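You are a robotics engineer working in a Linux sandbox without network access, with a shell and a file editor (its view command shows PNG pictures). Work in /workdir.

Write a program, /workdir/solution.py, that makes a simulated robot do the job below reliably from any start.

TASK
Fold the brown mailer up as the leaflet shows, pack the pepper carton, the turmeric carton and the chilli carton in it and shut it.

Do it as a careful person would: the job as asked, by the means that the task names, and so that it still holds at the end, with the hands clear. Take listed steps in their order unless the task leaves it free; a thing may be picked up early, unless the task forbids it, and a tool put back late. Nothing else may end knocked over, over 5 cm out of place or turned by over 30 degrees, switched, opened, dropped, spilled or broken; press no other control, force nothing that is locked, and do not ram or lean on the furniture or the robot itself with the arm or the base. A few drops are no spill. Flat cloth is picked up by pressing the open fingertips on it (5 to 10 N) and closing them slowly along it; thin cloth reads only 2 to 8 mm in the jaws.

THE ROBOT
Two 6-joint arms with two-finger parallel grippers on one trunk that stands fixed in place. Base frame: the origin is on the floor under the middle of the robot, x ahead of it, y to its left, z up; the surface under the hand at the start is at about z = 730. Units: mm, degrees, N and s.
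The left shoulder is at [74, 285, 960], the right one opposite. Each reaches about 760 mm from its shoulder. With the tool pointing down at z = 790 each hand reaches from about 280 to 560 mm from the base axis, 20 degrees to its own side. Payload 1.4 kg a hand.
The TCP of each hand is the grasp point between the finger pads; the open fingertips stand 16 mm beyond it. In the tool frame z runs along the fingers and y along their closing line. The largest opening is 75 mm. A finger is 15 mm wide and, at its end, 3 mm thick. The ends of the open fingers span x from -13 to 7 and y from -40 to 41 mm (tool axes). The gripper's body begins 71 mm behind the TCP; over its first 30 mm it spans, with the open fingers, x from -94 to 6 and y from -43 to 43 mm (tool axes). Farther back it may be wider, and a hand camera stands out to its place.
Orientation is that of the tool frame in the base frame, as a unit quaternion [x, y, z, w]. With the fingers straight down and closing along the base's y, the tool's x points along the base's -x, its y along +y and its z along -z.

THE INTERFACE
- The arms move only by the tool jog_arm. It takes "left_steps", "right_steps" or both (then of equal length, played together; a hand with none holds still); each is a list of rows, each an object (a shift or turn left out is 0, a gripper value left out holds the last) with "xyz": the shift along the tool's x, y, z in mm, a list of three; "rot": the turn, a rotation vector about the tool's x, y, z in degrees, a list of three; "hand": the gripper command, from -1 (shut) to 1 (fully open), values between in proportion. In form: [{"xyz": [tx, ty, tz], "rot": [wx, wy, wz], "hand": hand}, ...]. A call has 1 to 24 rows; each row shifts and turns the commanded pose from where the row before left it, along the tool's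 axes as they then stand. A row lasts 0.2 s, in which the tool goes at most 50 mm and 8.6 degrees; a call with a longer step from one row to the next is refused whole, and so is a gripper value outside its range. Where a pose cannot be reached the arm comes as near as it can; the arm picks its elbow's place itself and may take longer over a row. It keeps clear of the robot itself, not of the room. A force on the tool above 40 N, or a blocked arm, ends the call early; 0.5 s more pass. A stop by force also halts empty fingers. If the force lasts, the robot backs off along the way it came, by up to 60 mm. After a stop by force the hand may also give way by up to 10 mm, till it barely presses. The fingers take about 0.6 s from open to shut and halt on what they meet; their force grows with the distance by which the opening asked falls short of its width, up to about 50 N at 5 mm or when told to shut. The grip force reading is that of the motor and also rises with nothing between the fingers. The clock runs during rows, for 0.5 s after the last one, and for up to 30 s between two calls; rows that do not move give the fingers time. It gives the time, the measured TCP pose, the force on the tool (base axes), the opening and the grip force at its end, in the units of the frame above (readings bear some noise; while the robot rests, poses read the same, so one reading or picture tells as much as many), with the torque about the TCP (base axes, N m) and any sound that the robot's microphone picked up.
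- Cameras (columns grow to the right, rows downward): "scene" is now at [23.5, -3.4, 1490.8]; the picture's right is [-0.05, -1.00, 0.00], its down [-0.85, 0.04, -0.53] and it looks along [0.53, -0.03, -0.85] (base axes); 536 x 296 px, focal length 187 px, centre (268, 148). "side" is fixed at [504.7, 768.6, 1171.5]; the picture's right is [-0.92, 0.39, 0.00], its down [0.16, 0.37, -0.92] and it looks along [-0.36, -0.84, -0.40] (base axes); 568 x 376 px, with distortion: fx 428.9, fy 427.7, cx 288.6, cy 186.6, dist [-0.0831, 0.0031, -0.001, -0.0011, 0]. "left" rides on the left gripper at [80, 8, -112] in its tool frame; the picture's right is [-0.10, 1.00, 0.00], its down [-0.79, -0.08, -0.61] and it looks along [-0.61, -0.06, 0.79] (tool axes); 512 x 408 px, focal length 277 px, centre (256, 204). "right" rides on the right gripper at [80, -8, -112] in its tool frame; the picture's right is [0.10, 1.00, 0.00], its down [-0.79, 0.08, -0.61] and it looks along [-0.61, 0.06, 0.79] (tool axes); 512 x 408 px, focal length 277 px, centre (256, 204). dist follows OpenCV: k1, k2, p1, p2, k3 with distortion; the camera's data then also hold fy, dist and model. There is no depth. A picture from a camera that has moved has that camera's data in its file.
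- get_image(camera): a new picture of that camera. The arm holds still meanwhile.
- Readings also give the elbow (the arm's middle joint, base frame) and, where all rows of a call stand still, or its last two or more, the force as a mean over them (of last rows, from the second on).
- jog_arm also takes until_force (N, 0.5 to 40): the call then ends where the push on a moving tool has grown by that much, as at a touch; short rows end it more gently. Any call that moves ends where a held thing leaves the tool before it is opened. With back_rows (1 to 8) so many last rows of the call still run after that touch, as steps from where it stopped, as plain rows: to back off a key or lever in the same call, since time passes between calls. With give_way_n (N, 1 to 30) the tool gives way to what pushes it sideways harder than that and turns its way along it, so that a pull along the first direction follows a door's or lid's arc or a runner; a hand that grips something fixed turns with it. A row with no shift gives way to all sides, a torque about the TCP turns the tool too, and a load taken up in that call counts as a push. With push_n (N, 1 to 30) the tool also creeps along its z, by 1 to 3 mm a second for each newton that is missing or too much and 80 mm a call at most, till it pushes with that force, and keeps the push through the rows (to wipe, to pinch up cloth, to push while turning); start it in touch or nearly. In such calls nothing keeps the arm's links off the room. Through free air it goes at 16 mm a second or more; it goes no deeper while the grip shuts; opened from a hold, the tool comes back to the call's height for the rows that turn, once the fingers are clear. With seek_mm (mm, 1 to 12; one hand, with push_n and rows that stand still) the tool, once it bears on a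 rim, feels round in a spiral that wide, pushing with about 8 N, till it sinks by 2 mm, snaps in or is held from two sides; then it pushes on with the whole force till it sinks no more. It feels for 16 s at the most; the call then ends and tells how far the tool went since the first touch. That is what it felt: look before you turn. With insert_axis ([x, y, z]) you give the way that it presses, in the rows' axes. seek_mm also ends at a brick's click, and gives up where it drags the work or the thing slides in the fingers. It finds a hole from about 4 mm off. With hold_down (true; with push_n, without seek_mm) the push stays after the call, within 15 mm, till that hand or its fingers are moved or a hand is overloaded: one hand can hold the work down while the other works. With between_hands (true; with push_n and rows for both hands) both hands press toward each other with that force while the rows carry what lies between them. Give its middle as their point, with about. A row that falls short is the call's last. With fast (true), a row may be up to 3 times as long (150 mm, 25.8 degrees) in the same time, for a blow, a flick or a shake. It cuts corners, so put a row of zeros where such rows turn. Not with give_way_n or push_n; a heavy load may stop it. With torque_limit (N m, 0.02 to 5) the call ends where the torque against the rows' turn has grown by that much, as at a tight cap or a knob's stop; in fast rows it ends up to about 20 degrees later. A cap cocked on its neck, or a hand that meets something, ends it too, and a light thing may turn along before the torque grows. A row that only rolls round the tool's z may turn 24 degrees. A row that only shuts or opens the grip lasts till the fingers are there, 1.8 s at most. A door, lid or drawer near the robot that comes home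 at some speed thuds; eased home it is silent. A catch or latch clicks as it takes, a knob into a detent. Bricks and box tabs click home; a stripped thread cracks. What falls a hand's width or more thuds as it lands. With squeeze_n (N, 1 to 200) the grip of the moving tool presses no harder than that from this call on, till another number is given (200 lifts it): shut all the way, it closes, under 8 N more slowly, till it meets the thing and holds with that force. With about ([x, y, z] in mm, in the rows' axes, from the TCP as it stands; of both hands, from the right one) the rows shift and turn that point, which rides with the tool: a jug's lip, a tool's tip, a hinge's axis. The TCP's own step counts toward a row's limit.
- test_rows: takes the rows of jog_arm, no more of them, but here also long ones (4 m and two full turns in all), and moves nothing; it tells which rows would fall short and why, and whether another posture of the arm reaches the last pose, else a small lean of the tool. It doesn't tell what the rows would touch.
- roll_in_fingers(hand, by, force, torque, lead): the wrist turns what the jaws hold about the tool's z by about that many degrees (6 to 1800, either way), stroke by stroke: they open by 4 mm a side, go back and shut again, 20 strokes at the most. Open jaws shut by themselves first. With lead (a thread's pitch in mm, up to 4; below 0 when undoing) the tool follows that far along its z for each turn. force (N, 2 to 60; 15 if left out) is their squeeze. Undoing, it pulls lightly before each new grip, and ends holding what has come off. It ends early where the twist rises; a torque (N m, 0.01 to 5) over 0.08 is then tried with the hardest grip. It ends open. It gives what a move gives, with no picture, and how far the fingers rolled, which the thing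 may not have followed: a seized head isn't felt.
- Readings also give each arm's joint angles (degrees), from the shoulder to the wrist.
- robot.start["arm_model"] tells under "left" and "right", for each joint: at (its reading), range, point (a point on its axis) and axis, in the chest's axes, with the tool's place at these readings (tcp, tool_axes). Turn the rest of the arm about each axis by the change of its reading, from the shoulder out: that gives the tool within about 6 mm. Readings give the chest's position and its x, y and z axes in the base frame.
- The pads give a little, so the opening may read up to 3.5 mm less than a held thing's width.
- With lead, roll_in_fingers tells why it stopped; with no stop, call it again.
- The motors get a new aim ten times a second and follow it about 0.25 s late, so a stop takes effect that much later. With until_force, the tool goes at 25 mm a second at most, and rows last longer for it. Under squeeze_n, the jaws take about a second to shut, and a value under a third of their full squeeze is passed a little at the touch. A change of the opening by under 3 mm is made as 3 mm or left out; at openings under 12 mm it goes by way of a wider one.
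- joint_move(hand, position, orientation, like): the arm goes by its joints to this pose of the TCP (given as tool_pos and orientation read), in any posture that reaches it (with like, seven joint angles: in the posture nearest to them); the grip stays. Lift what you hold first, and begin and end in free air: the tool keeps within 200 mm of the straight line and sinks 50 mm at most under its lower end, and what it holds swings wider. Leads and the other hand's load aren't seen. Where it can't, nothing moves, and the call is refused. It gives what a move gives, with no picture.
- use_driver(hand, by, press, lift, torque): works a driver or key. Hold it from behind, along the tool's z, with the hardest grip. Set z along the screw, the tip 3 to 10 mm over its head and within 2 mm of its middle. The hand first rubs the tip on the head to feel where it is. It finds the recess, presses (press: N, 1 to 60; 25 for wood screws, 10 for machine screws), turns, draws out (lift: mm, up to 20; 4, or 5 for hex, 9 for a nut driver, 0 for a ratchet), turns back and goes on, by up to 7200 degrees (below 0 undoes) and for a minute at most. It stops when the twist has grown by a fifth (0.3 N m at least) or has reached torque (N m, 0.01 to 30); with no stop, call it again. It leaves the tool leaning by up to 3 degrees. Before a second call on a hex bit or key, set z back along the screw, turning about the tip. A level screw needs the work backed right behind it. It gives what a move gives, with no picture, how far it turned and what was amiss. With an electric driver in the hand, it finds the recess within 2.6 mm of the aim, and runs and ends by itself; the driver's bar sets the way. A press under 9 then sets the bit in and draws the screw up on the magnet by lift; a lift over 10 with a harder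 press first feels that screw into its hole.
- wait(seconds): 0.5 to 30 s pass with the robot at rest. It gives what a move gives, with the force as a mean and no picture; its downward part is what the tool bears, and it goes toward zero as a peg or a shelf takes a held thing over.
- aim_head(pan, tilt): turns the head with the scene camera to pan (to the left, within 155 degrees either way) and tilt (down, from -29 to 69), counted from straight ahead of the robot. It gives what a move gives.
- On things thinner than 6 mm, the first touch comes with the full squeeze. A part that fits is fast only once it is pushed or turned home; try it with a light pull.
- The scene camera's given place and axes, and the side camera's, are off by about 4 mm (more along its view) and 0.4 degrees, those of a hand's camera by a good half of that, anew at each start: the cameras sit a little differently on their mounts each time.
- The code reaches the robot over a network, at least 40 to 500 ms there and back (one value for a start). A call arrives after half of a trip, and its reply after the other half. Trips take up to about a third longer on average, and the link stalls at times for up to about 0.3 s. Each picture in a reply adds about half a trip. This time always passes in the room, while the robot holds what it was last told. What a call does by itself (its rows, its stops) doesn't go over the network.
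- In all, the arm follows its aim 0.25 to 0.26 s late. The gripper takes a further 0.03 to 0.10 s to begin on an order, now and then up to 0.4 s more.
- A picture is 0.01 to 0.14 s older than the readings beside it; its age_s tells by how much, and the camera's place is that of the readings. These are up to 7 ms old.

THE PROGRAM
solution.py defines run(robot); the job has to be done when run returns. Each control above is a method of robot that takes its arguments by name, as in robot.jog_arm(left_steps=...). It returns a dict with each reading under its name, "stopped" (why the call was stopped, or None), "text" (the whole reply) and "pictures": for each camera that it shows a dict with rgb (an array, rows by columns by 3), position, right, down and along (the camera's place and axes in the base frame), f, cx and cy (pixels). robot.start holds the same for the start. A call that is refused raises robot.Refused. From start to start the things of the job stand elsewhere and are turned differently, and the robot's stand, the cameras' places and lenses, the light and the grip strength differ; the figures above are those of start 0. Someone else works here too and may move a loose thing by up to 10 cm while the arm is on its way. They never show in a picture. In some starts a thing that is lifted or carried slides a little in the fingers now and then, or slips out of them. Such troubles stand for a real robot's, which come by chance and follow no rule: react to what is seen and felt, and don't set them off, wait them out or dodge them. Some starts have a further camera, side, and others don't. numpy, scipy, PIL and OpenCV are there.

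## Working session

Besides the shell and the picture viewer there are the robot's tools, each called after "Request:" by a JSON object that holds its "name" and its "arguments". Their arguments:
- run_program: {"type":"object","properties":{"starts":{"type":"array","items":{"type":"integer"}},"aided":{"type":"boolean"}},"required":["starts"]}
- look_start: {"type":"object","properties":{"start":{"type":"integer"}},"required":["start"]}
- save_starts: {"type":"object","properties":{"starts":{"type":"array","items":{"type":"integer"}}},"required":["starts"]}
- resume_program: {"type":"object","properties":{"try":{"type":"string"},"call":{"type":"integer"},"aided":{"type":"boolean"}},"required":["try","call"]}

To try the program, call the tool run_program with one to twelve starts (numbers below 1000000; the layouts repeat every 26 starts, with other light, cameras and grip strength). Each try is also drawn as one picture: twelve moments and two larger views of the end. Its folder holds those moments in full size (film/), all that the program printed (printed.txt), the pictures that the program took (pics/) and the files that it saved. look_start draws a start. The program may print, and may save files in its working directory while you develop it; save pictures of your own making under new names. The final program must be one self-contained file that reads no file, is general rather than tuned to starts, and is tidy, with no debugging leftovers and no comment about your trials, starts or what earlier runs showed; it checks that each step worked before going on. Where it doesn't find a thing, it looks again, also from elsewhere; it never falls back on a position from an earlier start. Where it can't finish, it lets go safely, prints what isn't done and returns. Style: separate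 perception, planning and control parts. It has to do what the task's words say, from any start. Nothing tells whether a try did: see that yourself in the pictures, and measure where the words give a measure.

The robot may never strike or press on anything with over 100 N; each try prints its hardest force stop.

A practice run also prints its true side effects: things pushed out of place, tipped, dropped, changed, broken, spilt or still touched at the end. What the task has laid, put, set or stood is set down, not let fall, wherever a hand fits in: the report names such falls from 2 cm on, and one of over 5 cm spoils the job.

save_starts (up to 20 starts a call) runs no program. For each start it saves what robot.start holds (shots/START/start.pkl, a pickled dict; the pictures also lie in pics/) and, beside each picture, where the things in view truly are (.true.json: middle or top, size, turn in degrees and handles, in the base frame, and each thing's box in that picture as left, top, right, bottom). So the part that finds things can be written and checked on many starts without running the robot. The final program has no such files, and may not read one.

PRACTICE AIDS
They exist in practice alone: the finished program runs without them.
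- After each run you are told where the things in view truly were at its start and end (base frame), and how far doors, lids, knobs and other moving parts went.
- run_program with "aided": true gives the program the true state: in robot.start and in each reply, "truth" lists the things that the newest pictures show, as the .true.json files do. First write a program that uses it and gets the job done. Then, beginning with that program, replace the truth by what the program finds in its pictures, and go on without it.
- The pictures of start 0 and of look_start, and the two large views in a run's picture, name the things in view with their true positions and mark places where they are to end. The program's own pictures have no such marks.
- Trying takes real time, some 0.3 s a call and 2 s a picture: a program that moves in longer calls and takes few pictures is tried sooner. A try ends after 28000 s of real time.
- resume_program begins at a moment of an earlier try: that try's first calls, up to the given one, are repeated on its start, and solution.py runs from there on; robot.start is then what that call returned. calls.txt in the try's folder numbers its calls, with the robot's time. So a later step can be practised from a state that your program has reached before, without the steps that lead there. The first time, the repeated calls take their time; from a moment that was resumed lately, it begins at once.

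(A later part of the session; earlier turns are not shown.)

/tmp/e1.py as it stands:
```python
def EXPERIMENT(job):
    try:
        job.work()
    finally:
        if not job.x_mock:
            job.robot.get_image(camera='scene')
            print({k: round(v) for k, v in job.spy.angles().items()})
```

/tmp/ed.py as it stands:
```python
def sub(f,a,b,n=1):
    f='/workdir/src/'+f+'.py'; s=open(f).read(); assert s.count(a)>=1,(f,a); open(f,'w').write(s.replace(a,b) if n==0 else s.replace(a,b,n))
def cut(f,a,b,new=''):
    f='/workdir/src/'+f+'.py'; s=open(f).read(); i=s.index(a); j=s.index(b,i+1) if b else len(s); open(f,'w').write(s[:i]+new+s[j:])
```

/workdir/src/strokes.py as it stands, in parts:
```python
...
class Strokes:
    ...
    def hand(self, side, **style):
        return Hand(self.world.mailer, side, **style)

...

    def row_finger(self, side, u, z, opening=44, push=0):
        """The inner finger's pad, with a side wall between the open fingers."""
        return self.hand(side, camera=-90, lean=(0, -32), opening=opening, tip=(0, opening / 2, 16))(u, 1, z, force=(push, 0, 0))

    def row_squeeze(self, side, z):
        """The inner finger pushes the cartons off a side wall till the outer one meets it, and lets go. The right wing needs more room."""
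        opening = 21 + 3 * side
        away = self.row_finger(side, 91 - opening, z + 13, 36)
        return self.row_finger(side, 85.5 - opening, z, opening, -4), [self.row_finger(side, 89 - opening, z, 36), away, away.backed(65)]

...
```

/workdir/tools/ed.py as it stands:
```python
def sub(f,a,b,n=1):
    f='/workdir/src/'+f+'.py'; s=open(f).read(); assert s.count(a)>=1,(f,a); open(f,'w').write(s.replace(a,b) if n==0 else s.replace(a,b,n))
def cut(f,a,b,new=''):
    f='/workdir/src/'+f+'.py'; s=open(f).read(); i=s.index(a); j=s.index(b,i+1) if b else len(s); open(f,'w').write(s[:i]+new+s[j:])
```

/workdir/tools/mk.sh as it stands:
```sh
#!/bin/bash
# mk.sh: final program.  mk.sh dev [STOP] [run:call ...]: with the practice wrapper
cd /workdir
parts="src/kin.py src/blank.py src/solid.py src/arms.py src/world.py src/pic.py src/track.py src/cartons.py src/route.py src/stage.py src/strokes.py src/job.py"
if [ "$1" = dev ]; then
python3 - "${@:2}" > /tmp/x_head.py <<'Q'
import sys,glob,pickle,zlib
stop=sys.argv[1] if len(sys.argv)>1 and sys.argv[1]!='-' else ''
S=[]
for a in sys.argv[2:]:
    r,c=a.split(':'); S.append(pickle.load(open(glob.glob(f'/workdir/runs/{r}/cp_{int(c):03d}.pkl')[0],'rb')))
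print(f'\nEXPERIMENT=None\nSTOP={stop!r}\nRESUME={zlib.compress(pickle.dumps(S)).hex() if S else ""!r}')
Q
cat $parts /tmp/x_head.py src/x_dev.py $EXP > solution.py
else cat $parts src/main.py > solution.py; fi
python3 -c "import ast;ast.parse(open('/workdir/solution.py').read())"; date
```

```bash
cd /workdir/tools; python3 - <<'Q'
from ed import *
sub('strokes','''    def row_finger(self, side, u, z, opening=44, push=0):
        """The inner finger's pad, with a side wall between the open fingers."""
        return self.hand(side, camera=-90, lean=(0, -32), opening=opening, tip=(0, opening / 2, 16))(u, 1, z, force=(push, 0, 0))''',
'''    def row_finger(self, side, u, z, opening=44, push=0, lean=0):
        """The inner finger's pad, with a side wall between the open fingers."""
        return self.hand(side, camera=-90, lean=(lean, -32), opening=opening, tip=(0, opening / 2, 16))(u, 1, z, force=(push, 0, 0))''')
sub('strokes','''self.row_finger(side, 85.5 - opening, z, opening, -4)''','''self.row_finger(side, 85.5 - opening, z, opening, -4, 3)''')
Q
cd ..; EXP=/tmp/e1.py tools/mk.sh dev; ALL=2 START=1 python3 tools/mock.py 2>&1 | grep -n "close_row"; cat src/x_dev.py
```

```text
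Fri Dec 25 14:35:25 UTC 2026
243: 454s close_row/reach  
244: 456s work/close_row  r[fearR:f1:3 bearR:f0:3 topR:f2:1 innerR:f0:1] l[fearL:f1:3 bearL:f0:3 topL:f1:1 innerL:f0:1] 
245: 458s work/close_row  r[fearR:f2:-5 bearR:f0:1 outerR:f1:-2 topR:f2:-4 innerR:f2:-4] l[fearL:f2:-5 bearL:f0:1 outerL:f1:-2 topL:f2:-4 innerL:f2:-4] 
246: 459s work/close_row  r[fearR:f2:-4 bearR:f1:-0 outerR:f2:-2 topR:f3:-5 innerR:f3:-4] l[fearL:f2:-4 bearL:f1:-0 outerL:f1:-2 topL:f3:-5 innerL:f2:-5] 
247: 460s work/close_row  r[fearR:f2:-5 bearR:f0:1 wingR:body:4 outerR:f1:-2 topR:f3:-6 innerR:f3:-4] l[fearL:f2:-5 bearL:f0:1 outerL:f2:-2 topL:f3:-6 innerL:f3:-4] 
248: 463s work/close_row  r[fearR:f2:-3 bearR:f1:2 wingR:body:2 outerR:f3:-5 topR:f3:-5 innerR:f2:-4] l[fearL:f2:-3 bearL:f1:2 outerL:f3:-5 topL:f3:-5 innerL:f2:-4] 
249: 465s work/close_row  


import pickle, zlib, time, traceback, sys
np.set_printoptions(suppress=True, precision=1, linewidth=160)
TRUE_NAMES = {'front wall': 'front', 'back wall': 'back', 'lid': 'lid', 'tuck flap': 'tuck'}
for _s in ('left', 'right'):
    for _a, _b in (('front ear', 'fear'), ('back ear', 'bear'), ('lid wing', 'wing'), ('outer wall', 'outer'), ('wall top', 'top'), ('inner wall', 'inner')):
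        TRUE_NAMES[f'{_s} {_a}'] = _b + _s[0].upper()


class Stop(Exception):
    pass


class Spy:
    """Wraps the robot: logs calls and keeps the newest truth."""
    def __init__(self, robot):
        self.robot, self.start, self.Refused = robot, robot.start, robot.Refused
        self.things, self.log, self.last, self.before, self.fresh = {}, [], robot.start, 0, set()
        self.see(robot.start)

    def see(self, r):
        for t in r.get('truth') or []:
            self.things[t['name']] = t

    def __getattr__(self, name):
        def call(**k):
            r = getattr(self.robot, name)(**k)
            self.see(r)
            if 'time' in r: self.last = r
            keep = {a: b for a, b in r.items() if a not in ('text', 'pictures')}
            if name == 'get_image':
                self.fresh |= {t['name'] for t in r.get('truth') or []}
                shot = r['pictures'][k['camera']]
                if shot: keep['shot'] = {a: b for a, b in shot.items() if a != 'rgb'}
            self.log.append(dict(call=name, args=k, reply=keep))
            return r
        return call

    def calls(self):
        return self.before + len(self.log)

    def angles(self):
        return {TRUE_NAMES[n[13:]]: t['now'] for n, t in self.things.items() if 'now' in t and n[13:] in TRUE_NAMES}

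    def pose(self, name, z):
        t = self.things[name]
        return level(t['centre'][0], t['centre'][1], t['yaw'], z)


def state_of(job):
    tr = job.eyes.tracker
    return dict(arms={s: (a.command, a.aim.__dict__, a.sent_opening, a.errors, a.reading, a.width) for s, a in job.arms.items()},
                world=pickle.loads(pickle.dumps(job.world.__dict__)), cov=tr.cov.copy(), fits=dict(tr.fits),
                own={k: v for k, v in job.__dict__.items() if isinstance(v, (int, float, str, bool, set, type(None))) and not k.startswith('x_')})


def restore(job, state):
    job.world.__dict__.update(state['world'])
    job.__dict__.update(state['own'])
    job.eyes.tracker.cov, job.eyes.tracker.fits = state['cov'], state['fits']
    for s, (command, aim, opening, errors, reading, width) in state['arms'].items():
        a = job.arms[s]
        a.set_errors(errors)
        a.command, a.aim, a.sent_opening, a.reading, a.width = command, Aim(**aim), opening, reading, width


class DevJob(Job):
    def __init__(self, robot):
        self.spy = Spy(robot)
        self.x_mock = type(robot).__name__ == 'Mock'
        super().__init__(self.spy)
        self.shown, self.looks, self.trace, self.x_depth = {}, [], open('trace.txt', 'w'), 0
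        if self.x_mock:
            return robot.attach(self)
        eyes, tracker = self.eyes, self.eyes.tracker
        picture, update, find, play = eyes.picture, tracker.update, eyes.find_cartons, self.driver.play

        def picture2(side=None, *a):
            p = picture(side, *a)
            p.call, p.readings = len(self.spy.log) - 1, {s: (a.reading, a.width) for s, a in self.arms.items()}
            return p

        def update2(pictures, far=False, or_else=None):
            state, unsure = state_of(self), [n for n, d in tracker.doubts(tracker.cov).items() if d > 3]
            t0 = time.process_time()
            ok = update(pictures, far, or_else)
            fresh = {TRUE_NAMES.get(n[13:]) for n in self.spy.fresh}
            self.looks.append(dict(state=state, pictures=[(p.call, p.arm and p.arm.side, p.readings) for p in pictures], things=dict(self.spy.things), fresh=fresh, ok=ok))
            s = f'look{len(self.looks) - 1} {"".join(p.arm.name[0] if p.arm else "s" for p in pictures)} {tracker.share:.2f}{" FAR" * far}{"" if ok else " REJECTED"} {time.process_time() - t0:.1f}s'
            if ok and 'brown mailer' in self.spy.things:
                D, A, doubts = inv(self.spy.pose('brown mailer', 741)) @ self.world.mailer, self.spy.angles(), tracker.doubts(tracker.cov)
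                s += f' dM{np.r_[D[:2, 3], heading(D)]}'
                s += ''.join(f' {n}{"" if n in fresh else "?"}={A[n]:.0f}:{self.world.angles[n] - A[n]:+.0f}' + (f'~{doubts[n]:.0f}' if doubts[n] > 3 else '')
                             for n in A if n in unsure or (n in fresh and abs(self.world.angles[n] - A[n]) > 4))
                self.spy.fresh = set()
            self.say(s, False)
            return ok

        def find2(pictures, *a, **k):
            found = find(pictures, *a, **k)
            try:
                tell(found)
            except Exception as e:
                self.say(f'DEVERR {e!r}', False)
            return found

        def tell(found):
            s = 'cartons'
            for n, d in found.items():
                s += f' {n} ~{d:.0f}'
                if n + ' carton' in self.spy.things:
                    T = self.spy.pose(n + ' carton', 748)
                    C = self.world.cartons[n] if n in self.world.cartons else self.world.mailer @ self.world.packed[n]
                    D, B = inv(T) @ C, inv(self.spy.pose('brown mailer', 741)) @ T
                    s += f' at{T[:2, 3]} d{np.r_[(C - T)[:2, 3], wrap(2 * heading(D)) / 2]}'
                    if np.abs(B[:2, 3]).max() < 80: s += f' BOX{np.r_[B[:2, 3], wrap(2 * heading(B)) / 2, self.spy.things[n + " carton"]["centre"][2]]}'
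            self.say(s, False)

        def play2(*a):
            try:
                play(*a)
            finally:
                st = [f for f in traceback.extract_stack() if f.name not in ('play2', 'move', 'ensure', '<lambda>', 'stroke')]
                self.say('/'.join(f.name for f in st[-2:]))

        eyes.picture, tracker.update, eyes.find_cartons, self.driver.play = picture2, update2, find2, play2

    def say(self, tag, moved=True):
        s = f"#{self.spy.calls()} {self.spy.last['time']:.0f}s {tag}"
        if moved and 'brown mailer' in self.spy.things:
            ang = {n: a for n, a in self.spy.angles().items() if abs(a - self.shown.get(n, 0)) > 1.6}
            self.shown.update(ang)
            t, M = self.spy.things['brown mailer'], self.world.mailer
            s += f" M{t['centre'][0]:.0f},{t['centre'][1]:.0f},{t['yaw']:.0f}" + (f" tilt{t['tilt']}" if t['tilt'] else '') + ''.join(f' {n}={a:.0f}' for n, a in ang.items())
            for side, arm in self.arms.items():
                if M is not None and (arm.name + '_steps') in self.spy.log[-1]['args'] and 'reach' not in tag:
                    f = np.array([side, 1, 1])
                    s += f" |{arm.name[0]} {(apply(inv(M), arm.where()) * f).round(0)} e{(M[:3, :3].T @ (arm.where() - arm.aim.point) * f).round(0) if 0 else ''} F{(M[:3, :3].T @ arm.force * f).round(0)} w{arm.width:.0f}".replace('. ', ' ').replace('.]', ']').replace(' e ', ' ')
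            if self.spy.last.get('heard'): s += f" HEARD {self.spy.last['heard']}"
        print(s, file=self.trace, flush=True)

    def ensure(self, what, done, action, tries=3):
        def action2():
            n = self.spy.calls()
            if self.x_mock:
                print('==', what)
            else:
                self.say(f'== {what}', False)
                if self.x_depth == 1:
                    print(f"#{n} {self.spy.last['time']:.0f}s {what}")
                    pickle.dump(dict(state_of(self), things=self.spy.things, calls=n, model=self.spy.start['arm_model'], key=self.spy.last['left_tool_pos']), open(f'cp_{n:03d}.pkl', 'wb'))
            if STOP and STOP in what:
                raise Stop()
            try:
                action()
            except Trouble as t:
                self.say(f'TROUBLE {t}', False)
                raise
        self.x_depth += 1
        try:
            super().ensure(what, done, action2, tries)
        finally:
            self.x_depth -= 1

    def save(self):
        pickle.dump({'log': self.spy.log, 'start': {k: v for k, v in self.spy.start.items() if k != 'pictures'}, 'looks': self.looks, 'before': self.spy.before}, open('log.pkl', 'wb'))


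def run(robot):
    states = pickle.loads(zlib.decompress(bytes.fromhex(RESUME))) if RESUME else []
    state = min(states, key=lambda s: np.abs(np.subtract(s['key'], robot.start['left_tool_pos'])).sum()) if states else None
    if state:
        robot.start.setdefault('arm_model', state['model'])
        robot.start['truth'] = list(state['things'].values())
    job = DevJob(robot)
    if state:
        restore(job, state)
        job.spy.before = state['calls']
    try:
        (EXPERIMENT or Job.work)(job)
        print('ALL DONE', job.spy.last['time'])
    except Stop:
        print('stopped', job.spy.last['time'])
    except Exception:
        print("CRASH", " < ".join(f"{f.name}:{f.lineno}" for f in traceback.extract_tb(sys.exc_info()[2])[::-1][:6]), repr(sys.exc_info()[1]))
    if not job.x_mock:
        job.save()
```

Request:
{"name": "run_program", "arguments": {"starts": [79,81,82,87,89,90,93,94,95,97,99,103], "aided": true}}

```text
start 79: the program ran to its end; ended at 623 s after 318 calls; force stops 0; side effects: none; picture: runs/054_start79/film.png
truly, at the start (base frame, mm): brown mailer middle [401.0, 5.0, 741.0], turned -45.0 degrees; pepper carton middle [256.0, 247.0, 748.0], turned -132.0 degrees; brown mailer inside top [404.0, 8.0, 742.0], turned -45.0 degrees; turmeric carton middle [552.0, -187.0, 748.0], turned -11.0 degrees; chilli carton middle [677.0, -146.0, 748.0], turned -64.0 degrees; brown mailer right front ear middle [424.0, -118.0, 741.0], turned to -0.0 degrees (shut 90.0, open 0.0); brown mailer front wall middle [350.0, -46.0, 741.0], turned to 0.0 degrees (shut 90.0, open 0.0); brown mailer left inner wall middle [282.0, 124.0, 741.0], turned to -0.0 degrees (shut 90.0, open 0.0); brown mailer left wall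 top middle [302.0, 104.0, 741.0], turned to -0.0 degrees (shut 90.0, open 0.0); brown mailer left outer wall middle [322.0, 84.0, 741.0], turned to 0.0 degrees (shut 90.0, open 0.0); brown mailer left back ear middle [378.0, 127.0, 741.0], turned to 0.0 degrees (shut 90.0, open 0.0); brown mailer right outer wall middle [480.0, -74.0, 741.0], turned to 0.0 degrees (shut 90.0, open 0.0); brown mailer right wall top middle [500.0, -94.0, 741.0], turned to -0.0 degrees (shut 90.0, open 0.0); brown mailer right inner wall middle [520.0, -114.0, 741.0], turned to -0.0 degrees (shut 90.0, open 0.0); brown mailer left front ear middle [278.0, 28.0, 741.0], turned to -0.0 degrees (shut 90.0, open 0.0); brown mailer left lid wing middle [434.0, 175.0, 741.0], turned to 0.0 degrees (shut 90.0, open 0.0)
truly, at the end (base frame, mm): brown mailer middle [388.0, -5.0, 741.0], turned -94.0 degrees; pepper carton middle [403.0, 39.0, 750.0], turned -97.0 degrees; brown mailer inside top [392.0, -5.0, 742.0], turned -94.0 degrees; turmeric carton middle [382.0, 1.0, 750.0], turned -97.0 degrees; chilli carton middle [392.0, -41.0, 750.0], turned -97.0 degrees; brown mailer right wall top middle [382.0, -89.0, 793.0], turned to 88.1 degrees (shut 90.0, open 0.0); brown mailer left wall top middle [393.0, 79.0, 793.0], turned to 90.0 degrees (shut 90.0, open 0.0); brown mailer right lid wing middle [382.0, -78.0, 775.0], turned to 103.3 degrees (shut 90.0, open 0.0); brown mailer right front ear middle [356.0, -87.0, 766.0], turned to 89.4 degrees (shut 90.0, open 0.0); brown mailer left front ear middle [366.0, 80.0, 766.0], turned to 89.4 degrees (shut 90.0, open 0.0); brown mailer left lid wing middle [391.0, 71.0, 774.0], turned to 93.2 degrees (shut 90.0, open 0.0); brown mailer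 right inner wall middle [383.0, -86.0, 768.0], turned to 91.1 degrees (shut 90.0, open 0.0); brown mailer right outer wall middle [382.0, -91.0, 767.0], turned to 89.5 degrees (shut 90.0, open 0.0); brown mailer left inner wall middle [393.0, 76.0, 768.0], turned to 89.2 degrees (shut 90.0, open 0.0); brown mailer lid middle [388.0, -5.0, 793.0], turned to 88.3 degrees (shut 90.0, open 0.0); brown mailer left outer wall middle [393.0, 81.0, 767.0], turned to 89.5 degrees (shut 90.0, open 0.0)
truly, parts that move: brown mailer right front ear turns from 90 (shut) to 0 (open) degrees: -0 at the start, -13.8 to 172 on the way, 89.4 at the end; brown mailer front wall turns from 90 (shut) to 0 (open) degrees: 0 at the start, 0 to 145.6 on the way, 89 at the end; brown mailer left inner wall turns from 90 (shut) to 0 (open) degrees: -0 at the start, -0 to 109.4 on the way, 89.2 at the end; brown mailer left wall top turns from 90 (shut) to 0 (open) degrees: -0 at the start, -0.9 to 100.6 on the way, 90 at the end; brown mailer left outer wall turns from 90 (shut) to 0 (open) degrees: 0 at the start, -0.1 to 90.5 on the way, 89.5 at the end; brown mailer left back ear turns from 90 (shut) to 0 (open) degrees: 0 at the start, -39.4 to 172 on the way, 89.4 at the end; brown mailer right outer wall turns from 90 (shut) to 0 (open) degrees: 0 at the start, 0 to 90.5 on the way, 89.5 at the end; brown mailer right wall top turns from 90 (shut) to 0 (open) degrees: -0 at the start, -0 to 95.4 on the way, 88.1 at the end
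#0 0s looking for the blank
#11 15s folding the front wall up
#73 122s lifting the lid
#92 162s folding the back wall up
#102 191s folding the ears in
#117 224s folding the ears in
#124 239s folding the ears in
#140 272s folding the ears in
#147 286s rolling the side walls in
#171 338s rolling the side walls in
#194 382s packing the pepper carton
#220 429s packing the turmeric carton
#237 464s packing the chilli carton
#254 496s pushing the cartons together
#264 513s shutting the lid
{'fearR': 89, 'front': 89, 'innerL': 89, 'topL': 90, 'outerL': 90, 'bearL': 89, 'outerR': 90, 'topR': 88, 'innerR': 91, 'fearL': 89, 'wingL': 93, 'back': 92, 'lid': 88, 'bearR': 89, 'wingR': 103, 'tuck': 91}
ALL DONE 620.4

start 81: the program ran to its end; ended at 596 s after 321 calls; force stops 0; side effects: none; picture: runs/054_start81/film.png
truly, at the start (base frame, mm): brown mailer middle [472.0, -66.0, 741.0], turned -45.0 degrees; pepper carton middle [310.0, 218.0, 748.0], turned -2.0 degrees; brown mailer inside top [474.0, -63.0, 742.0], turned -45.0 degrees; turmeric carton middle [591.0, -317.0, 748.0], turned 116.0 degrees; chilli carton middle [670.0, -124.0, 748.0], turned 160.0 degrees; brown mailer left inner wall middle [353.0, 53.0, 741.0], turned to -0.0 degrees (shut 90.0, open 0.0); brown mailer left wall top middle [372.0, 33.0, 741.0], turned to -0.0 degrees (shut 90.0, open 0.0); brown mailer front wall middle [421.0, -116.0, 741.0], turned to 0.0 degrees (shut 90.0, open 0.0); brown mailer left outer wall middle [392.0, 13.0, 741.0], turned to 0.0 degrees (shut 90.0, open 0.0); brown mailer right front ear middle [495.0, -188.0, 741.0], turned to -0.0 degrees (shut 90.0, open 0.0); brown mailer left back ear middle [448.0, 57.0, 741.0], turned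 to 0.0 degrees (shut 90.0, open 0.0); brown mailer left front ear middle [349.0, -43.0, 741.0], turned to -0.0 degrees (shut 90.0, open 0.0); brown mailer left lid wing middle [505.0, 104.0, 741.0], turned to 0.0 degrees (shut 90.0, open 0.0); brown mailer right outer wall middle [551.0, -145.0, 741.0], turned to 0.0 degrees (shut 90.0, open 0.0); brown mailer right wall top middle [571.0, -165.0, 741.0], turned to -0.0 degrees (shut 90.0, open 0.0); brown mailer back wall middle [523.0, -15.0, 741.0], turned to -0.0 degrees (shut 90.0, open 0.0)
truly, at the end (base frame, mm): brown mailer middle [398.0, 6.0, 741.0], turned -92.0 degrees; pepper carton middle [410.0, 46.0, 750.0], turned 85.0 degrees; brown mailer inside top [402.0, 6.0, 742.0], turned -92.0 degrees; turmeric carton middle [406.0, 6.0, 750.0], turned 85.0 degrees; chilli carton middle [402.0, -34.0, 750.0], turned 85.0 degrees; brown mailer right wall top middle [395.0, -78.0, 793.0], turned to 89.3 degrees (shut 90.0, open 0.0); brown mailer left wall top middle [402.0, 90.0, 793.0], turned to 91.4 degrees (shut 90.0, open 0.0); brown mailer right lid wing middle [394.0, -67.0, 775.0], turned to 103.3 degrees (shut 90.0, open 0.0); brown mailer right front ear middle [368.0, -76.0, 766.0], turned to 89.4 degrees (shut 90.0, open 0.0); brown mailer left lid wing middle [400.0, 83.0, 775.0], turned to 93.2 degrees (shut 90.0, open 0.0); brown mailer left front ear middle [375.0, 91.0, 766.0], turned to 89.4 degrees (shut 90.0, open 0.0); brown mailer right inner wall middle [395.0, -75.0, 768.0], turned to 89.9 degrees (shut 90.0, open 0.0); brown mailer right outer wall middle [395.0, -80.0, 767.0], turned to 89.5 degrees (shut 90.0, open 0.0); brown mailer left inner wall middle [402.0, 87.0, 768.0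], turned to 87.8 degrees (shut 90.0, open 0.0); brown mailer left outer wall middle [402.0, 92.0, 767.0], turned to 89.5 degrees (shut 90.0, open 0.0); brown mailer lid middle [398.0, 6.0, 794.0], turned to 87.8 degrees (shut 90.0, open 0.0)
truly, parts that move: brown mailer left inner wall turns from 90 (shut) to 0 (open) degrees: -0 at the start, -0 to 109.3 on the way, 87.8 at the end; brown mailer left wall top turns from 90 (shut) to 0 (open) degrees: -0 at the start, -0.9 to 103.5 on the way, 91.4 at the end; brown mailer front wall turns from 90 (shut) to 0 (open) degrees: 0 at the start, 0 to 144.3 on the way, 89.1 at the end; brown mailer left outer wall turns from 90 (shut) to 0 (open) degrees: 0 at the start, -0.1 to 90.5 on the way, 89.5 at the end; brown mailer right front ear turns from 90 (shut) to 0 (open) degrees: -0 at the start, -11.4 to 172 on the way, 89.4 at the end; brown mailer left back ear turns from 90 (shut) to 0 (open) degrees: 0 at the start, -35.2 to 172 on the way, 89.4 at the end; brown mailer left front ear turns from 90 (shut) to 0 (open) degrees: -0 at the start, -0.2 to 172 on the way, 89.4 at the end; brown mailer left lid wing turns from 90 (shut) to 0 (open) degrees: 0 at the start, -6.8 to 172.1 on the way, 93.2 at the end
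#0 0s looking for the blank
#11 14s folding the front wall up
#75 118s lifting the lid
#94 159s folding the back wall up
#104 187s folding the ears in
#119 218s folding the ears in
#126 231s folding the ears in
#142 262s folding the ears in
#149 275s rolling the side walls in
#173 325s rolling the side walls in
#196 366s packing the pepper carton
#213 398s packing the turmeric carton
#230 432s packing the chilli carton
#256 477s pushing the cartons together
#266 492s shutting the lid
{'innerL': 88, 'topL': 91, 'front': 89, 'outerL': 90, 'fearR': 89, 'bearL': 89, 'fearL': 89, 'wingL': 93, 'outerR': 90, 'topR': 89, 'back': 92, 'lid': 88, 'innerR': 90, 'bearR': 89, 'wingR': 103, 'tuck': 92}
ALL DONE 593.3

start 82: the program ran to its end; ended at 266 s after 133 calls; force stops 0; side effects: none; picture: runs/054_start82/film.png
truly, at the start (base frame, mm): brown mailer middle [472.0, -66.0, 741.0], turned -45.0 degrees; pepper carton middle [397.0, 173.0, 748.0], turned -70.0 degrees; brown mailer inside top [474.0, -63.0, 742.0], turned -45.0 degrees; turmeric carton middle [610.0, -318.0, 748.0], turned 28.0 degrees; chilli carton middle [689.0, -200.0, 748.0], turned -80.0 degrees; brown mailer left inner wall middle [353.0, 53.0, 741.0], turned to -0.0 degrees (shut 90.0, open 0.0); brown mailer left wall top middle [372.0, 33.0, 741.0], turned to -0.0 degrees (shut 90.0, open 0.0); brown mailer left outer wall middle [392.0, 13.0, 741.0], turned to 0.0 degrees (shut 90.0, open 0.0); brown mailer left front ear middle [349.0, -43.0, 741.0], turned to -0.0 degrees (shut 90.0, open 0.0); brown mailer left back ear middle [448.0, 57.0, 741.0], turned to 0.0 degrees (shut 90.0, open 0.0); brown mailer left lid wing middle [505.0, 104.0, 741.0], turned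 to 0.0 degrees (shut 90.0, open 0.0); brown mailer front wall middle [421.0, -116.0, 741.0], turned to 0.0 degrees (shut 90.0, open 0.0); brown mailer back wall middle [523.0, -15.0, 741.0], turned to -0.0 degrees (shut 90.0, open 0.0); sample parcel work board middle [520.0, -18.0, 735.0], turned -45.0 degrees; brown mailer right front ear middle [495.0, -188.0, 741.0], turned to -0.0 degrees (shut 90.0, open 0.0); brown mailer lid middle [573.0, 35.0, 741.0], turned to -0.0 degrees (shut 90.0, open 0.0)
truly, at the end (base frame, mm): brown mailer middle [390.0, 6.0, 741.0], turned -88.0 degrees; pepper carton middle [352.0, 348.0, 748.0], turned -75.0 degrees; brown mailer inside top [394.0, 6.0, 742.0], turned -88.0 degrees; turmeric carton middle [610.0, -318.0, 748.0], turned 28.0 degrees; chilli carton middle [689.0, -200.0, 748.0], turned -79.0 degrees; brown mailer left front ear middle [333.0, 107.0, 764.0], turned to -5.9 degrees (shut 90.0, open 0.0); brown mailer right front ear middle [339.0, -98.0, 764.0], turned to -5.0 degrees (shut 90.0, open 0.0); brown mailer front wall middle [337.0, 5.0, 766.0], turned to 75.0 degrees (shut 90.0, open 0.0); brown mailer left outer wall middle [387.0, 118.0, 741.0], turned to 0.2 degrees (shut 90.0, open 0.0); brown mailer right outer wall middle [393.0, -106.0, 741.0], turned to 0.0 degrees (shut 90.0, open 0.0); brown mailer left wall top middle [386.0, 146.0, 741.0], turned to 1.1 degrees (shut 90.0, open 0.0); brown mailer right wall top middle [394.0, -134.0, 741.0], turned to -0.0 degrees (shut 90.0, open 0.0); brown mailer left inner wall middle [385.0, 174.0, 742.0], turned to 1.0 degrees (shut 90.0, open 0.0); brown mailer right inner wall middle [394.0, -162.0, 741.0], turned to -0.0 degrees (shut 90.0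, open 0.0); brown mailer left back ear middle [457.0, 111.0, 741.0], turned to 1.2 degrees (shut 90.0, open 0.0); brown mailer right back ear middle [463.0, -95.0, 741.0], turned to 0.1 degrees (shut 90.0, open 0.0)
truly, parts that move: brown mailer left inner wall turns from 90 (shut) to 0 (open) degrees: -0 at the start, -0 to 1.1 on the way, 1 at the end; brown mailer left wall top turns from 90 (shut) to 0 (open) degrees: -0 at the start, -0 to 1.7 on the way, 1.1 at the end; brown mailer left outer wall turns from 90 (shut) to 0 (open) degrees: 0 at the start, -0.1 to 7.4 on the way, 0.2 at the end; brown mailer left front ear turns from 90 (shut) to 0 (open) degrees: -0 at the start, -6.1 to 0.1 on the way, -5.9 at the end; brown mailer left back ear turns from 90 (shut) to 0 (open) degrees: 0 at the start, -0.1 to 4.5 on the way, 1.2 at the end; brown mailer left lid wing turns from 90 (shut) to 0 (open) degrees: 0 at the start, 0 to 1.3 on the way, 1.3 at the end; brown mailer front wall turns from 90 (shut) to 0 (open) degrees: 0 at the start, 0 to 146.6 on the way, 75 at the end; brown mailer back wall turns from 90 (shut) to 0 (open) degrees: -0 at the start, -0.1 to 4.8 on the way, 0 at the end
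#0 0s looking for the blank
#11 17s folding the front wall up
#75 131s lifting the lid
#94 174s lifting the lid
#113 218s lifting the lid
{'innerL': 1, 'topL': 1, 'outerL': 0, 'fearL': -6, 'bearL': 1, 'wingL': 1, 'front': 75, 'back': 0, 'fearR': -5, 'lid': 0, 'outerR': 0, 'topR': 0, 'innerR': 0, 'bearR': 0, 'wingR': 58, 'tuck': 0}
CRASH ensure:1847 < ensure:2433 < work:1860 < EXPERIMENT:2462 < run:2452 Failure('lifting the lid')

start 87: the program ran to its end; ended at 602 s after 314 calls; force stops 0; side effects: none; picture: runs/054_start87/film.png
truly, at the start (base frame, mm): brown mailer middle [472.0, 5.0, 741.0], turned -45.0 degrees; pepper carton middle [313.0, 271.0, 748.0], turned -69.0 degrees; brown mailer inside top [474.0, 8.0, 742.0], turned -45.0 degrees; turmeric carton middle [637.0, -268.0, 748.0], turned -89.0 degrees; chilli carton middle [715.0, -231.0, 748.0], turned 35.0 degrees; brown mailer left inner wall middle [353.0, 124.0, 741.0], turned to -0.0 degrees (shut 90.0, open 0.0); brown mailer left wall top middle [372.0, 104.0, 741.0], turned to -0.0 degrees (shut 90.0, open 0.0); brown mailer left outer wall middle [392.0, 84.0, 741.0], turned to 0.0 degrees (shut 90.0, open 0.0); brown mailer left front ear middle [349.0, 28.0, 741.0], turned to -0.0 degrees (shut 90.0, open 0.0); brown mailer left back ear middle [448.0, 127.0, 741.0], turned to 0.0 degrees (shut 90.0, open 0.0); brown mailer front wall middle [421.0, -46.0, 741.0], turned to 0.0 degrees (shut 90.0, open 0.0); brown mailer right front ear middle [495.0, -118.0, 741.0], turned to -0.0 degrees (shut 90.0, open 0.0); brown mailer left lid wing middle [505.0, 175.0, 741.0], turned to 0.0 degrees (shut 90.0, open 0.0); brown mailer back wall middle [523.0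, 56.0, 741.0], turned to -0.0 degrees (shut 90.0, open 0.0); sample parcel work board middle [520.0, 53.0, 735.0], turned -45.0 degrees; brown mailer right outer wall middle [551.0, -74.0, 741.0], turned to 0.0 degrees (shut 90.0, open 0.0)
truly, at the end (base frame, mm): brown mailer middle [404.0, 41.0, 741.0], turned -93.0 degrees; pepper carton middle [416.0, 86.0, 750.0], turned -94.0 degrees; brown mailer inside top [408.0, 41.0, 742.0], turned -93.0 degrees; turmeric carton middle [418.0, 45.0, 750.0], turned -94.0 degrees; chilli carton middle [413.0, 5.0, 750.0], turned -94.0 degrees; brown mailer right wall top middle [400.0, -42.0, 793.0], turned to 88.4 degrees (shut 90.0, open 0.0); brown mailer left wall top middle [408.0, 125.0, 793.0], turned to 90.3 degrees (shut 90.0, open 0.0); brown mailer right lid wing middle [400.0, -32.0, 774.0], turned to 103.3 degrees (shut 90.0, open 0.0); brown mailer right front ear middle [374.0, -41.0, 766.0], turned to 89.4 degrees (shut 90.0, open 0.0); brown mailer left front ear middle [381.0, 126.0, 766.0], turned to 89.4 degrees (shut 90.0, open 0.0); brown mailer left lid wing middle [407.0, 118.0, 774.0], turned to 92.9 degrees (shut 90.0, open 0.0); brown mailer right inner wall middle [401.0, -40.0, 768.0], turned to 90.8 degrees (shut 90.0, open 0.0); brown mailer right outer wall middle [400.0, -45.0, 767.0], turned to 89.5 degrees (shut 90.0, open 0.0); brown mailer left inner wall middle [408.0, 122.0, 768.0], turned to 88.9 degrees (shut 90.0, open 0.0); brown mailer left outer wall middle [408.0, 127.0, 767.0], turned to 89.5 degrees (shut 90.0, open 0.0); brown mailer lid middle [404.0, 41.0, 793.0], turned to 88.6 degrees (shut 90.0, open 0.0)
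truly, parts that move: brown mailer left inner wall turns from 90 (shut) to 0 (open) degrees: -0 at the start, -0 to 110.3 on the way, 88.9 at the end; brown mailer left wall top turns from 90 (shut) to 0 (open) degrees: -0 at the start, -0.8 to 101 on the way, 90.3 at the end; brown mailer left outer wall turns from 90 (shut) to 0 (open) degrees: 0 at the start, -0.1 to 90.5 on the way, 89.5 at the end; brown mailer left front ear turns from 90 (shut) to 0 (open) degrees: -0 at the start, -4.3 to 172 on the way, 89.4 at the end; brown mailer left back ear turns from 90 (shut) to 0 (open) degrees: 0 at the start, -37.4 to 172 on the way, 89.4 at the end; brown mailer front wall turns from 90 (shut) to 0 (open) degrees: 0 at the start, 0 to 145.8 on the way, 89 at the end; brown mailer right front ear turns from 90 (shut) to 0 (open) degrees: -0 at the start, -14.3 to 172 on the way, 89.4 at the end; brown mailer left lid wing turns from 90 (shut) to 0 (open) degrees: 0 at the start, -1.4 to 172 on the way, 92.9 at the end
#0 0s looking for the blank
#11 14s folding the front wall up
#73 114s lifting the lid
#92 156s folding the back wall up
#102 184s folding the ears in
#117 215s folding the ears in
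#124 229s folding the ears in
#140 260s folding the ears in
#147 275s rolling the side walls in
#171 326s rolling the side walls in
#194 370s packing the pepper carton
#211 400s packing the turmeric carton
#228 434s packing the chilli carton
#263 497s pushing the cartons together
#273 513s shutting the lid
{'innerL': 89, 'topL': 90, 'outerL': 90, 'fearL': 89, 'bearL': 89, 'front': 89, 'fearR': 89, 'wingL': 93, 'back': 92, 'outerR': 90, 'lid': 89, 'topR': 88, 'innerR': 91, 'bearR': 89, 'wingR': 103, 'tuck': 91}
ALL DONE 599.5

start 89: the program ran to its end; ended at 582 s after 318 calls; force stops 0; side effects: none; picture: runs/054_start89/film.png
truly, at the start (base frame, mm): brown mailer middle [435.0, -63.0, 741.0], turned -46.0 degrees; pepper carton middle [272.0, 220.0, 748.0], turned 31.0 degrees; brown mailer inside top [438.0, -60.0, 742.0], turned -46.0 degrees; turmeric carton middle [694.0, -294.0, 748.0], turned -10.0 degrees; chilli carton middle [658.0, -108.0, 748.0], turned 100.0 degrees; brown mailer left inner wall middle [318.0, 57.0, 741.0], turned to -0.0 degrees (shut 90.0, open 0.0); brown mailer left wall top middle [337.0, 38.0, 741.0], turned to -0.0 degrees (shut 90.0, open 0.0); brown mailer left outer wall middle [357.0, 17.0, 741.0], turned to 0.0 degrees (shut 90.0, open 0.0); brown mailer left back ear middle [413.0, 60.0, 741.0], turned to 0.0 degrees (shut 90.0, open 0.0); brown mailer left front ear middle [313.0, -38.0, 741.0], turned to -0.0 degrees (shut 90.0, open 0.0); brown mailer front wall middle [384.0, -113.0, 741.0], turned to 0.0 degrees (shut 90.0, open 0.0); brown mailer left lid wing middle [471.0, 106.0, 741.0], turned to 0.0 degrees (shut 90.0, open 0.0); brown mailer right front ear middle [456.0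, -186.0, 741.0], turned to -0.0 degrees (shut 90.0, open 0.0); brown mailer back wall middle [487.0, -13.0, 741.0], turned to -0.0 degrees (shut 90.0, open 0.0); brown mailer lid middle [537.0, 37.0, 741.0], turned to -0.0 degrees (shut 90.0, open 0.0); sample parcel work board middle [520.0, -18.0, 735.0], turned -45.0 degrees
truly, at the end (base frame, mm): brown mailer middle [401.0, -3.0, 741.0], turned -93.0 degrees; pepper carton middle [410.0, 41.0, 750.0], turned 82.0 degrees; brown mailer inside top [405.0, -3.0, 742.0], turned -93.0 degrees; turmeric carton middle [403.0, 3.0, 750.0], turned -99.0 degrees; chilli carton middle [402.0, -36.0, 750.0], turned 82.0 degrees; brown mailer right wall top middle [396.0, -87.0, 793.0], turned to 88.3 degrees (shut 90.0, open 0.0); brown mailer left wall top middle [406.0, 81.0, 793.0], turned to 90.1 degrees (shut 90.0, open 0.0); brown mailer right front ear middle [369.0, -85.0, 766.0], turned to 89.4 degrees (shut 90.0, open 0.0); brown mailer right lid wing middle [395.0, -76.0, 775.0], turned to 103.3 degrees (shut 90.0, open 0.0); brown mailer left front ear middle [379.0, 82.0, 766.0], turned to 89.4 degrees (shut 90.0, open 0.0); brown mailer left lid wing middle [404.0, 74.0, 774.0], turned to 93.0 degrees (shut 90.0, open 0.0); brown mailer right inner wall middle [396.0, -84.0, 768.0], turned to 90.9 degrees (shut 90.0, open 0.0); brown mailer right outer wall middle [396.0, -89.0, 767.0], turned to 89.5 degrees (shut 90.0, open 0.0); brown mailer lid middle [401.0, -3.0, 793.0], turned to 88.3 degrees (shut 90.0, open 0.0); brown mailer left inner wall middle [406.0, 78.0, 768.0], turned to 89.1 degrees (shut 90.0, open 0.0); brown mailer left outer wall middle [406.0, 83.0, 767.0], turned to 89.5 degrees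 (shut 90.0, open 0.0)
truly, parts that move: brown mailer left inner wall turns from 90 (shut) to 0 (open) degrees: -0 at the start, -0 to 114.5 on the way, 89.1 at the end; brown mailer left wall top turns from 90 (shut) to 0 (open) degrees: -0 at the start, -1 to 100.7 on the way, 90.1 at the end; brown mailer left outer wall turns from 90 (shut) to 0 (open) degrees: 0 at the start, -0.1 to 90.5 on the way, 89.5 at the end; brown mailer left back ear turns from 90 (shut) to 0 (open) degrees: 0 at the start, -36.1 to 172 on the way, 89.4 at the end; brown mailer left front ear turns from 90 (shut) to 0 (open) degrees: -0 at the start, -6 to 172 on the way, 89.4 at the end; brown mailer front wall turns from 90 (shut) to 0 (open) degrees: 0 at the start, 0 to 146.8 on the way, 89 at the end; brown mailer left lid wing turns from 90 (shut) to 0 (open) degrees: 0 at the start, -13.7 to 172.1 on the way, 93 at the end; brown mailer right front ear turns from 90 (shut) to 0 (open) degrees: -0 at the start, -17 to 172 on the way, 89.4 at the end
#0 0s looking for the blank
#11 15s folding the front wall up
#64 98s lifting the lid
#83 136s folding the back wall up
#93 163s folding the ears in
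#108 194s folding the ears in
#115 207s folding the ears in
#131 237s folding the ears in
#138 251s rolling the side walls in
#162 300s rolling the side walls in
#186 342s packing the pepper carton
#212 385s packing the turmeric carton
#238 434s packing the chilli carton
#255 466s pushing the cartons together
#265 480s shutting the lid
{'innerL': 89, 'topL': 90, 'outerL': 90, 'bearL': 89, 'fearL': 89, 'front': 89, 'wingL': 93, 'fearR': 89, 'back': 92, 'lid': 88, 'topR': 88, 'innerR': 91, 'outerR': 90, 'bearR': 89, 'wingR': 103, 'tuck': 91}
ALL DONE 579.8

start 90: the program ran to its end; ended at 647 s after 349 calls; force stops 0; side effects: none; picture: runs/054_start90/film.png
truly, at the start (base frame, mm): brown mailer middle [401.0, 5.0, 741.0], turned -45.0 degrees; pepper carton middle [269.0, 255.0, 748.0], turned -87.0 degrees; brown mailer inside top [404.0, 8.0, 742.0], turned -45.0 degrees; turmeric carton middle [562.0, -238.0, 748.0], turned 148.0 degrees; chilli carton middle [467.0, -187.0, 748.0], turned 124.0 degrees; brown mailer left inner wall middle [282.0, 124.0, 741.0], turned to -0.0 degrees (shut 90.0, open 0.0); brown mailer left wall top middle [302.0, 104.0, 741.0], turned to -0.0 degrees (shut 90.0, open 0.0); brown mailer left outer wall middle [322.0, 84.0, 741.0], turned to 0.0 degrees (shut 90.0, open 0.0); brown mailer left back ear middle [378.0, 128.0, 741.0], turned to 0.0 degrees (shut 90.0, open 0.0); brown mailer left front ear middle [278.0, 28.0, 741.0], turned to -0.0 degrees (shut 90.0, open 0.0); brown mailer left lid wing middle [434.0, 175.0, 741.0], turned to 0.0 degrees (shut 90.0, open 0.0); brown mailer back wall middle [452.0, 56.0, 741.0], turned to -0.0 degrees (shut 90.0, open 0.0); sample parcel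 work board middle [449.0, 53.0, 735.0], turned -45.0 degrees; brown mailer front wall middle [350.0, -46.0, 741.0], turned to 0.0 degrees (shut 90.0, open 0.0); brown mailer lid middle [502.0, 106.0, 741.0], turned to -0.0 degrees (shut 90.0, open 0.0); brown mailer tuck flap middle [550.0, 154.0, 741.0], turned to -0.0 degrees (shut 90.0, open 0.0)
truly, at the end (base frame, mm): brown mailer middle [388.0, 4.0, 741.0], turned -94.0 degrees; pepper carton middle [401.0, 44.0, 750.0], turned -94.0 degrees; brown mailer inside top [392.0, 4.0, 742.0], turned -94.0 degrees; turmeric carton middle [400.0, 4.0, 750.0], turned 86.0 degrees; chilli carton middle [392.0, -36.0, 750.0], turned 86.0 degrees; brown mailer right wall top middle [383.0, -80.0, 793.0], turned to 91.6 degrees (shut 90.0, open 0.0); brown mailer left wall top middle [394.0, 87.0, 793.0], turned to 92.4 degrees (shut 90.0, open 0.0); brown mailer right front ear middle [356.0, -78.0, 766.0], turned to 89.4 degrees (shut 90.0, open 0.0); brown mailer right lid wing middle [382.0, -69.0, 774.0], turned to 103.3 degrees (shut 90.0, open 0.0); brown mailer right inner wall middle [383.0, -77.0, 768.0], turned to 87.6 degrees (shut 90.0, open 0.0); brown mailer right outer wall middle [382.0, -82.0, 767.0], turned to 89.5 degrees (shut 90.0, open 0.0); brown mailer left front ear middle [367.0, 89.0, 766.0], turned to 89.4 degrees (shut 90.0, open 0.0); brown mailer left lid wing middle [392.0, 81.0, 773.0], turned to 91.7 degrees (shut 90.0, open 0.0); brown mailer lid middle [388.0, 4.0, 792.0], turned to 89.5 degrees (shut 90.0, open 0.0); brown mailer left outer wall middle [394.0, 90.0, 767.0], turned to 89.5 degrees (shut 90.0, open 0.0); brown mailer left inner wall middle [393.0, 84.0, 768.0], turned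 to 86.8 degrees (shut 90.0, open 0.0)
truly, parts that move: brown mailer left inner wall turns from 90 (shut) to 0 (open) degrees: -0 at the start, -0 to 109.1 on the way, 86.8 at the end; brown mailer left wall top turns from 90 (shut) to 0 (open) degrees: -0 at the start, -0.9 to 103.3 on the way, 92.4 at the end; brown mailer left outer wall turns from 90 (shut) to 0 (open) degrees: 0 at the start, -0.1 to 90.5 on the way, 89.5 at the end; brown mailer left back ear turns from 90 (shut) to 0 (open) degrees: 0 at the start, -44 to 172 on the way, 89.4 at the end; brown mailer left front ear turns from 90 (shut) to 0 (open) degrees: -0 at the start, -1.7 to 172 on the way, 89.4 at the end; brown mailer left lid wing turns from 90 (shut) to 0 (open) degrees: 0 at the start, -9.4 to 172 on the way, 91.7 at the end; brown mailer back wall turns from 90 (shut) to 0 (open) degrees: -0 at the start, -0 to 157.1 on the way, 91.5 at the end; brown mailer front wall turns from 90 (shut) to 0 (open) degrees: 0 at the start, 0 to 145.2 on the way, 89 at the end
#0 0s looking for the blank
#11 14s folding the front wall up
#72 112s lifting the lid
#94 163s lifting the lid
#116 213s folding the back wall up
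#126 241s folding the ears in
#141 271s folding the ears in
#148 284s folding the ears in
#164 313s folding the ears in
#171 326s rolling the side walls in
#195 379s rolling the side walls in
#218 420s packing the pepper carton
#244 459s packing the turmeric carton
#261 492s packing the chilli carton
#287 535s pushing the cartons together
#297 549s shutting the lid
{'innerL': 87, 'topL': 92, 'outerL': 90, 'bearL': 89, 'fearL': 89, 'wingL': 92, 'back': 92, 'front': 89, 'lid': 90, 'tuck': 90, 'fearR': 89, 'outerR': 90, 'topR': 92, 'innerR': 88, 'bearR': 89, 'wingR': 103}
ALL DONE 644.5

start 93: the program ran to its end; ended at 582 s after 332 calls; force stops 0; side effects: none; picture: runs/054_start93/film.png
truly, at the start (base frame, mm): brown mailer middle [366.0, -30.0, 741.0], turned -45.0 degrees; pepper carton middle [209.0, 223.0, 748.0], turned 76.0 degrees; brown mailer inside top [368.0, -28.0, 742.0], turned -45.0 degrees; turmeric carton middle [601.0, -270.0, 748.0], turned 161.0 degrees; chilli carton middle [641.0, -203.0, 748.0], turned -148.0 degrees; brown mailer left back ear middle [342.0, 92.0, 741.0], turned to 0.0 degrees (shut 90.0, open 0.0); brown mailer left wall top middle [266.0, 69.0, 741.0], turned to -0.0 degrees (shut 90.0, open 0.0); brown mailer left outer wall middle [286.0, 49.0, 741.0], turned to 0.0 degrees (shut 90.0, open 0.0); brown mailer left inner wall middle [247.0, 88.0, 741.0], turned to -0.0 degrees (shut 90.0, open 0.0); brown mailer left lid wing middle [399.0, 139.0, 741.0], turned to 0.0 degrees (shut 90.0, open 0.0); brown mailer back wall middle [417.0, 21.0, 741.0], turned to -0.0 degrees (shut 90.0, open 0.0); brown mailer left front ear middle [243.0, -7.0, 741.0], turned to -0.0 degrees (shut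 90.0, open 0.0); sample parcel work board middle [414.0, 18.0, 735.0], turned -45.0 degrees; brown mailer lid middle [467.0, 71.0, 741.0], turned to -0.0 degrees (shut 90.0, open 0.0); brown mailer right front ear middle [389.0, -153.0, 741.0], turned to -0.0 degrees (shut 90.0, open 0.0); brown mailer front wall middle [315.0, -81.0, 741.0], turned to 0.0 degrees (shut 90.0, open 0.0)
truly, at the end (base frame, mm): brown mailer middle [370.0, -19.0, 741.0], turned -93.0 degrees; pepper carton middle [384.0, 24.0, 750.0], turned 84.0 degrees; brown mailer inside top [374.0, -19.0, 742.0], turned -93.0 degrees; turmeric carton middle [380.0, -15.0, 750.0], turned 83.0 degrees; chilli carton middle [377.0, -55.0, 750.0], turned 83.0 degrees; brown mailer right wall top middle [365.0, -103.0, 793.0], turned to 82.7 degrees (shut 90.0, open 0.0); brown mailer left wall top middle [374.0, 65.0, 793.0], turned to 90.6 degrees (shut 90.0, open 0.0); brown mailer right lid wing middle [364.0, -92.0, 776.0], turned to 103.3 degrees (shut 90.0, open 0.0); brown mailer right front ear middle [339.0, -101.0, 766.0], turned to 89.4 degrees (shut 90.0, open 0.0); brown mailer left lid wing middle [372.0, 58.0, 775.0], turned to 91.9 degrees (shut 90.0, open 0.0); brown mailer left front ear middle [347.0, 66.0, 766.0], turned to 89.4 degrees (shut 90.0, open 0.0); brown mailer right inner wall middle [366.0, -100.0, 768.0], turned to 96.4 degrees (shut 90.0, open 0.0); brown mailer right outer wall middle [365.0, -105.0, 767.0], turned to 89.5 degrees (shut 90.0, open 0.0); brown mailer left inner wall middle [374.0, 62.0, 768.0], turned to 88.6 degrees (shut 90.0, open 0.0); brown mailer left outer wall middle [374.0, 67.0, 767.0], turned to 89.5 degrees (shut 90.0, open 0.0);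 brown mailer lid middle [369.0, -19.0, 794.0], turned to 87.1 degrees (shut 90.0, open 0.0)
truly, parts that move: brown mailer left back ear turns from 90 (shut) to 0 (open) degrees: 0 at the start, -37.7 to 172 on the way, 89.4 at the end; brown mailer left wall top turns from 90 (shut) to 0 (open) degrees: -0 at the start, -1.1 to 101.4 on the way, 90.6 at the end; brown mailer left outer wall turns from 90 (shut) to 0 (open) degrees: 0 at the start, -0.1 to 90.5 on the way, 89.5 at the end; brown mailer left inner wall turns from 90 (shut) to 0 (open) degrees: -0 at the start, -0 to 107.2 on the way, 88.6 at the end; brown mailer left lid wing turns from 90 (shut) to 0 (open) degrees: 0 at the start, -14.9 to 172 on the way, 91.9 at the end; brown mailer back wall turns from 90 (shut) to 0 (open) degrees: -0 at the start, -0 to 155.5 on the way, 91.5 at the end; brown mailer left front ear turns from 90 (shut) to 0 (open) degrees: -0 at the start, -6.8 to 172 on the way, 89.4 at the end; brown mailer lid turns from 90 (shut) to 0 (open) degrees: -0 at the start, -15.7 to 87.7 on the way, 87.1 at the end
#0 0s looking for the blank
#11 14s folding the front wall up
#58 86s lifting the lid
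#77 124s folding the back wall up
#87 150s folding the ears in
#102 180s folding the ears in
#109 193s folding the ears in
#125 223s folding the ears in
#132 235s rolling the side walls in
#165 294s rolling the side walls in
#187 334s packing the pepper carton
#224 392s packing the turmeric carton
#241 423s packing the chilli carton
#267 467s pushing the cartons together
#277 481s shutting the lid
{'bearL': 89, 'topL': 91, 'outerL': 90, 'innerL': 89, 'wingL': 92, 'back': 92, 'fearL': 89, 'lid': 87, 'fearR': 89, 'front': 89, 'innerR': 96, 'topR': 83, 'outerR': 90, 'bearR': 89, 'wingR': 103, 'tuck': 92}
ALL DONE 579.7

start 94: the program ran to its end; ended at 632 s after 356 calls; force stops 0; side effects: none; picture: runs/054_start94/film.png
truly, at the start (base frame, mm): brown mailer middle [401.0, 5.0, 741.0], turned -45.0 degrees; pepper carton middle [243.0, 271.0, 748.0], turned 150.0 degrees; brown mailer inside top [404.0, 8.0, 742.0], turned -45.0 degrees; turmeric carton middle [604.0, -281.0, 748.0], turned -44.0 degrees; chilli carton middle [632.0, -91.0, 748.0], turned -102.0 degrees; brown mailer left back ear middle [378.0, 127.0, 741.0], turned to 0.0 degrees (shut 90.0, open 0.0); brown mailer left lid wing middle [434.0, 175.0, 741.0], turned to 0.0 degrees (shut 90.0, open 0.0); brown mailer right front ear middle [424.0, -118.0, 741.0], turned to -0.0 degrees (shut 90.0, open 0.0); brown mailer left wall top middle [302.0, 104.0, 741.0], turned to -0.0 degrees (shut 90.0, open 0.0); brown mailer left inner wall middle [282.0, 124.0, 741.0], turned to -0.0 degrees (shut 90.0, open 0.0); brown mailer left outer wall middle [322.0, 84.0, 741.0], turned to 0.0 degrees (shut 90.0, open 0.0); brown mailer front wall middle [350.0, -46.0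, 741.0], turned to 0.0 degrees (shut 90.0, open 0.0); brown mailer right outer wall middle [480.0, -74.0, 741.0], turned to 0.0 degrees (shut 90.0, open 0.0); brown mailer back wall middle [452.0, 56.0, 741.0], turned to -0.0 degrees (shut 90.0, open 0.0); brown mailer right wall top middle [500.0, -94.0, 741.0], turned to -0.0 degrees (shut 90.0, open 0.0); sample parcel work board middle [449.0, 53.0, 735.0], turned -45.0 degrees
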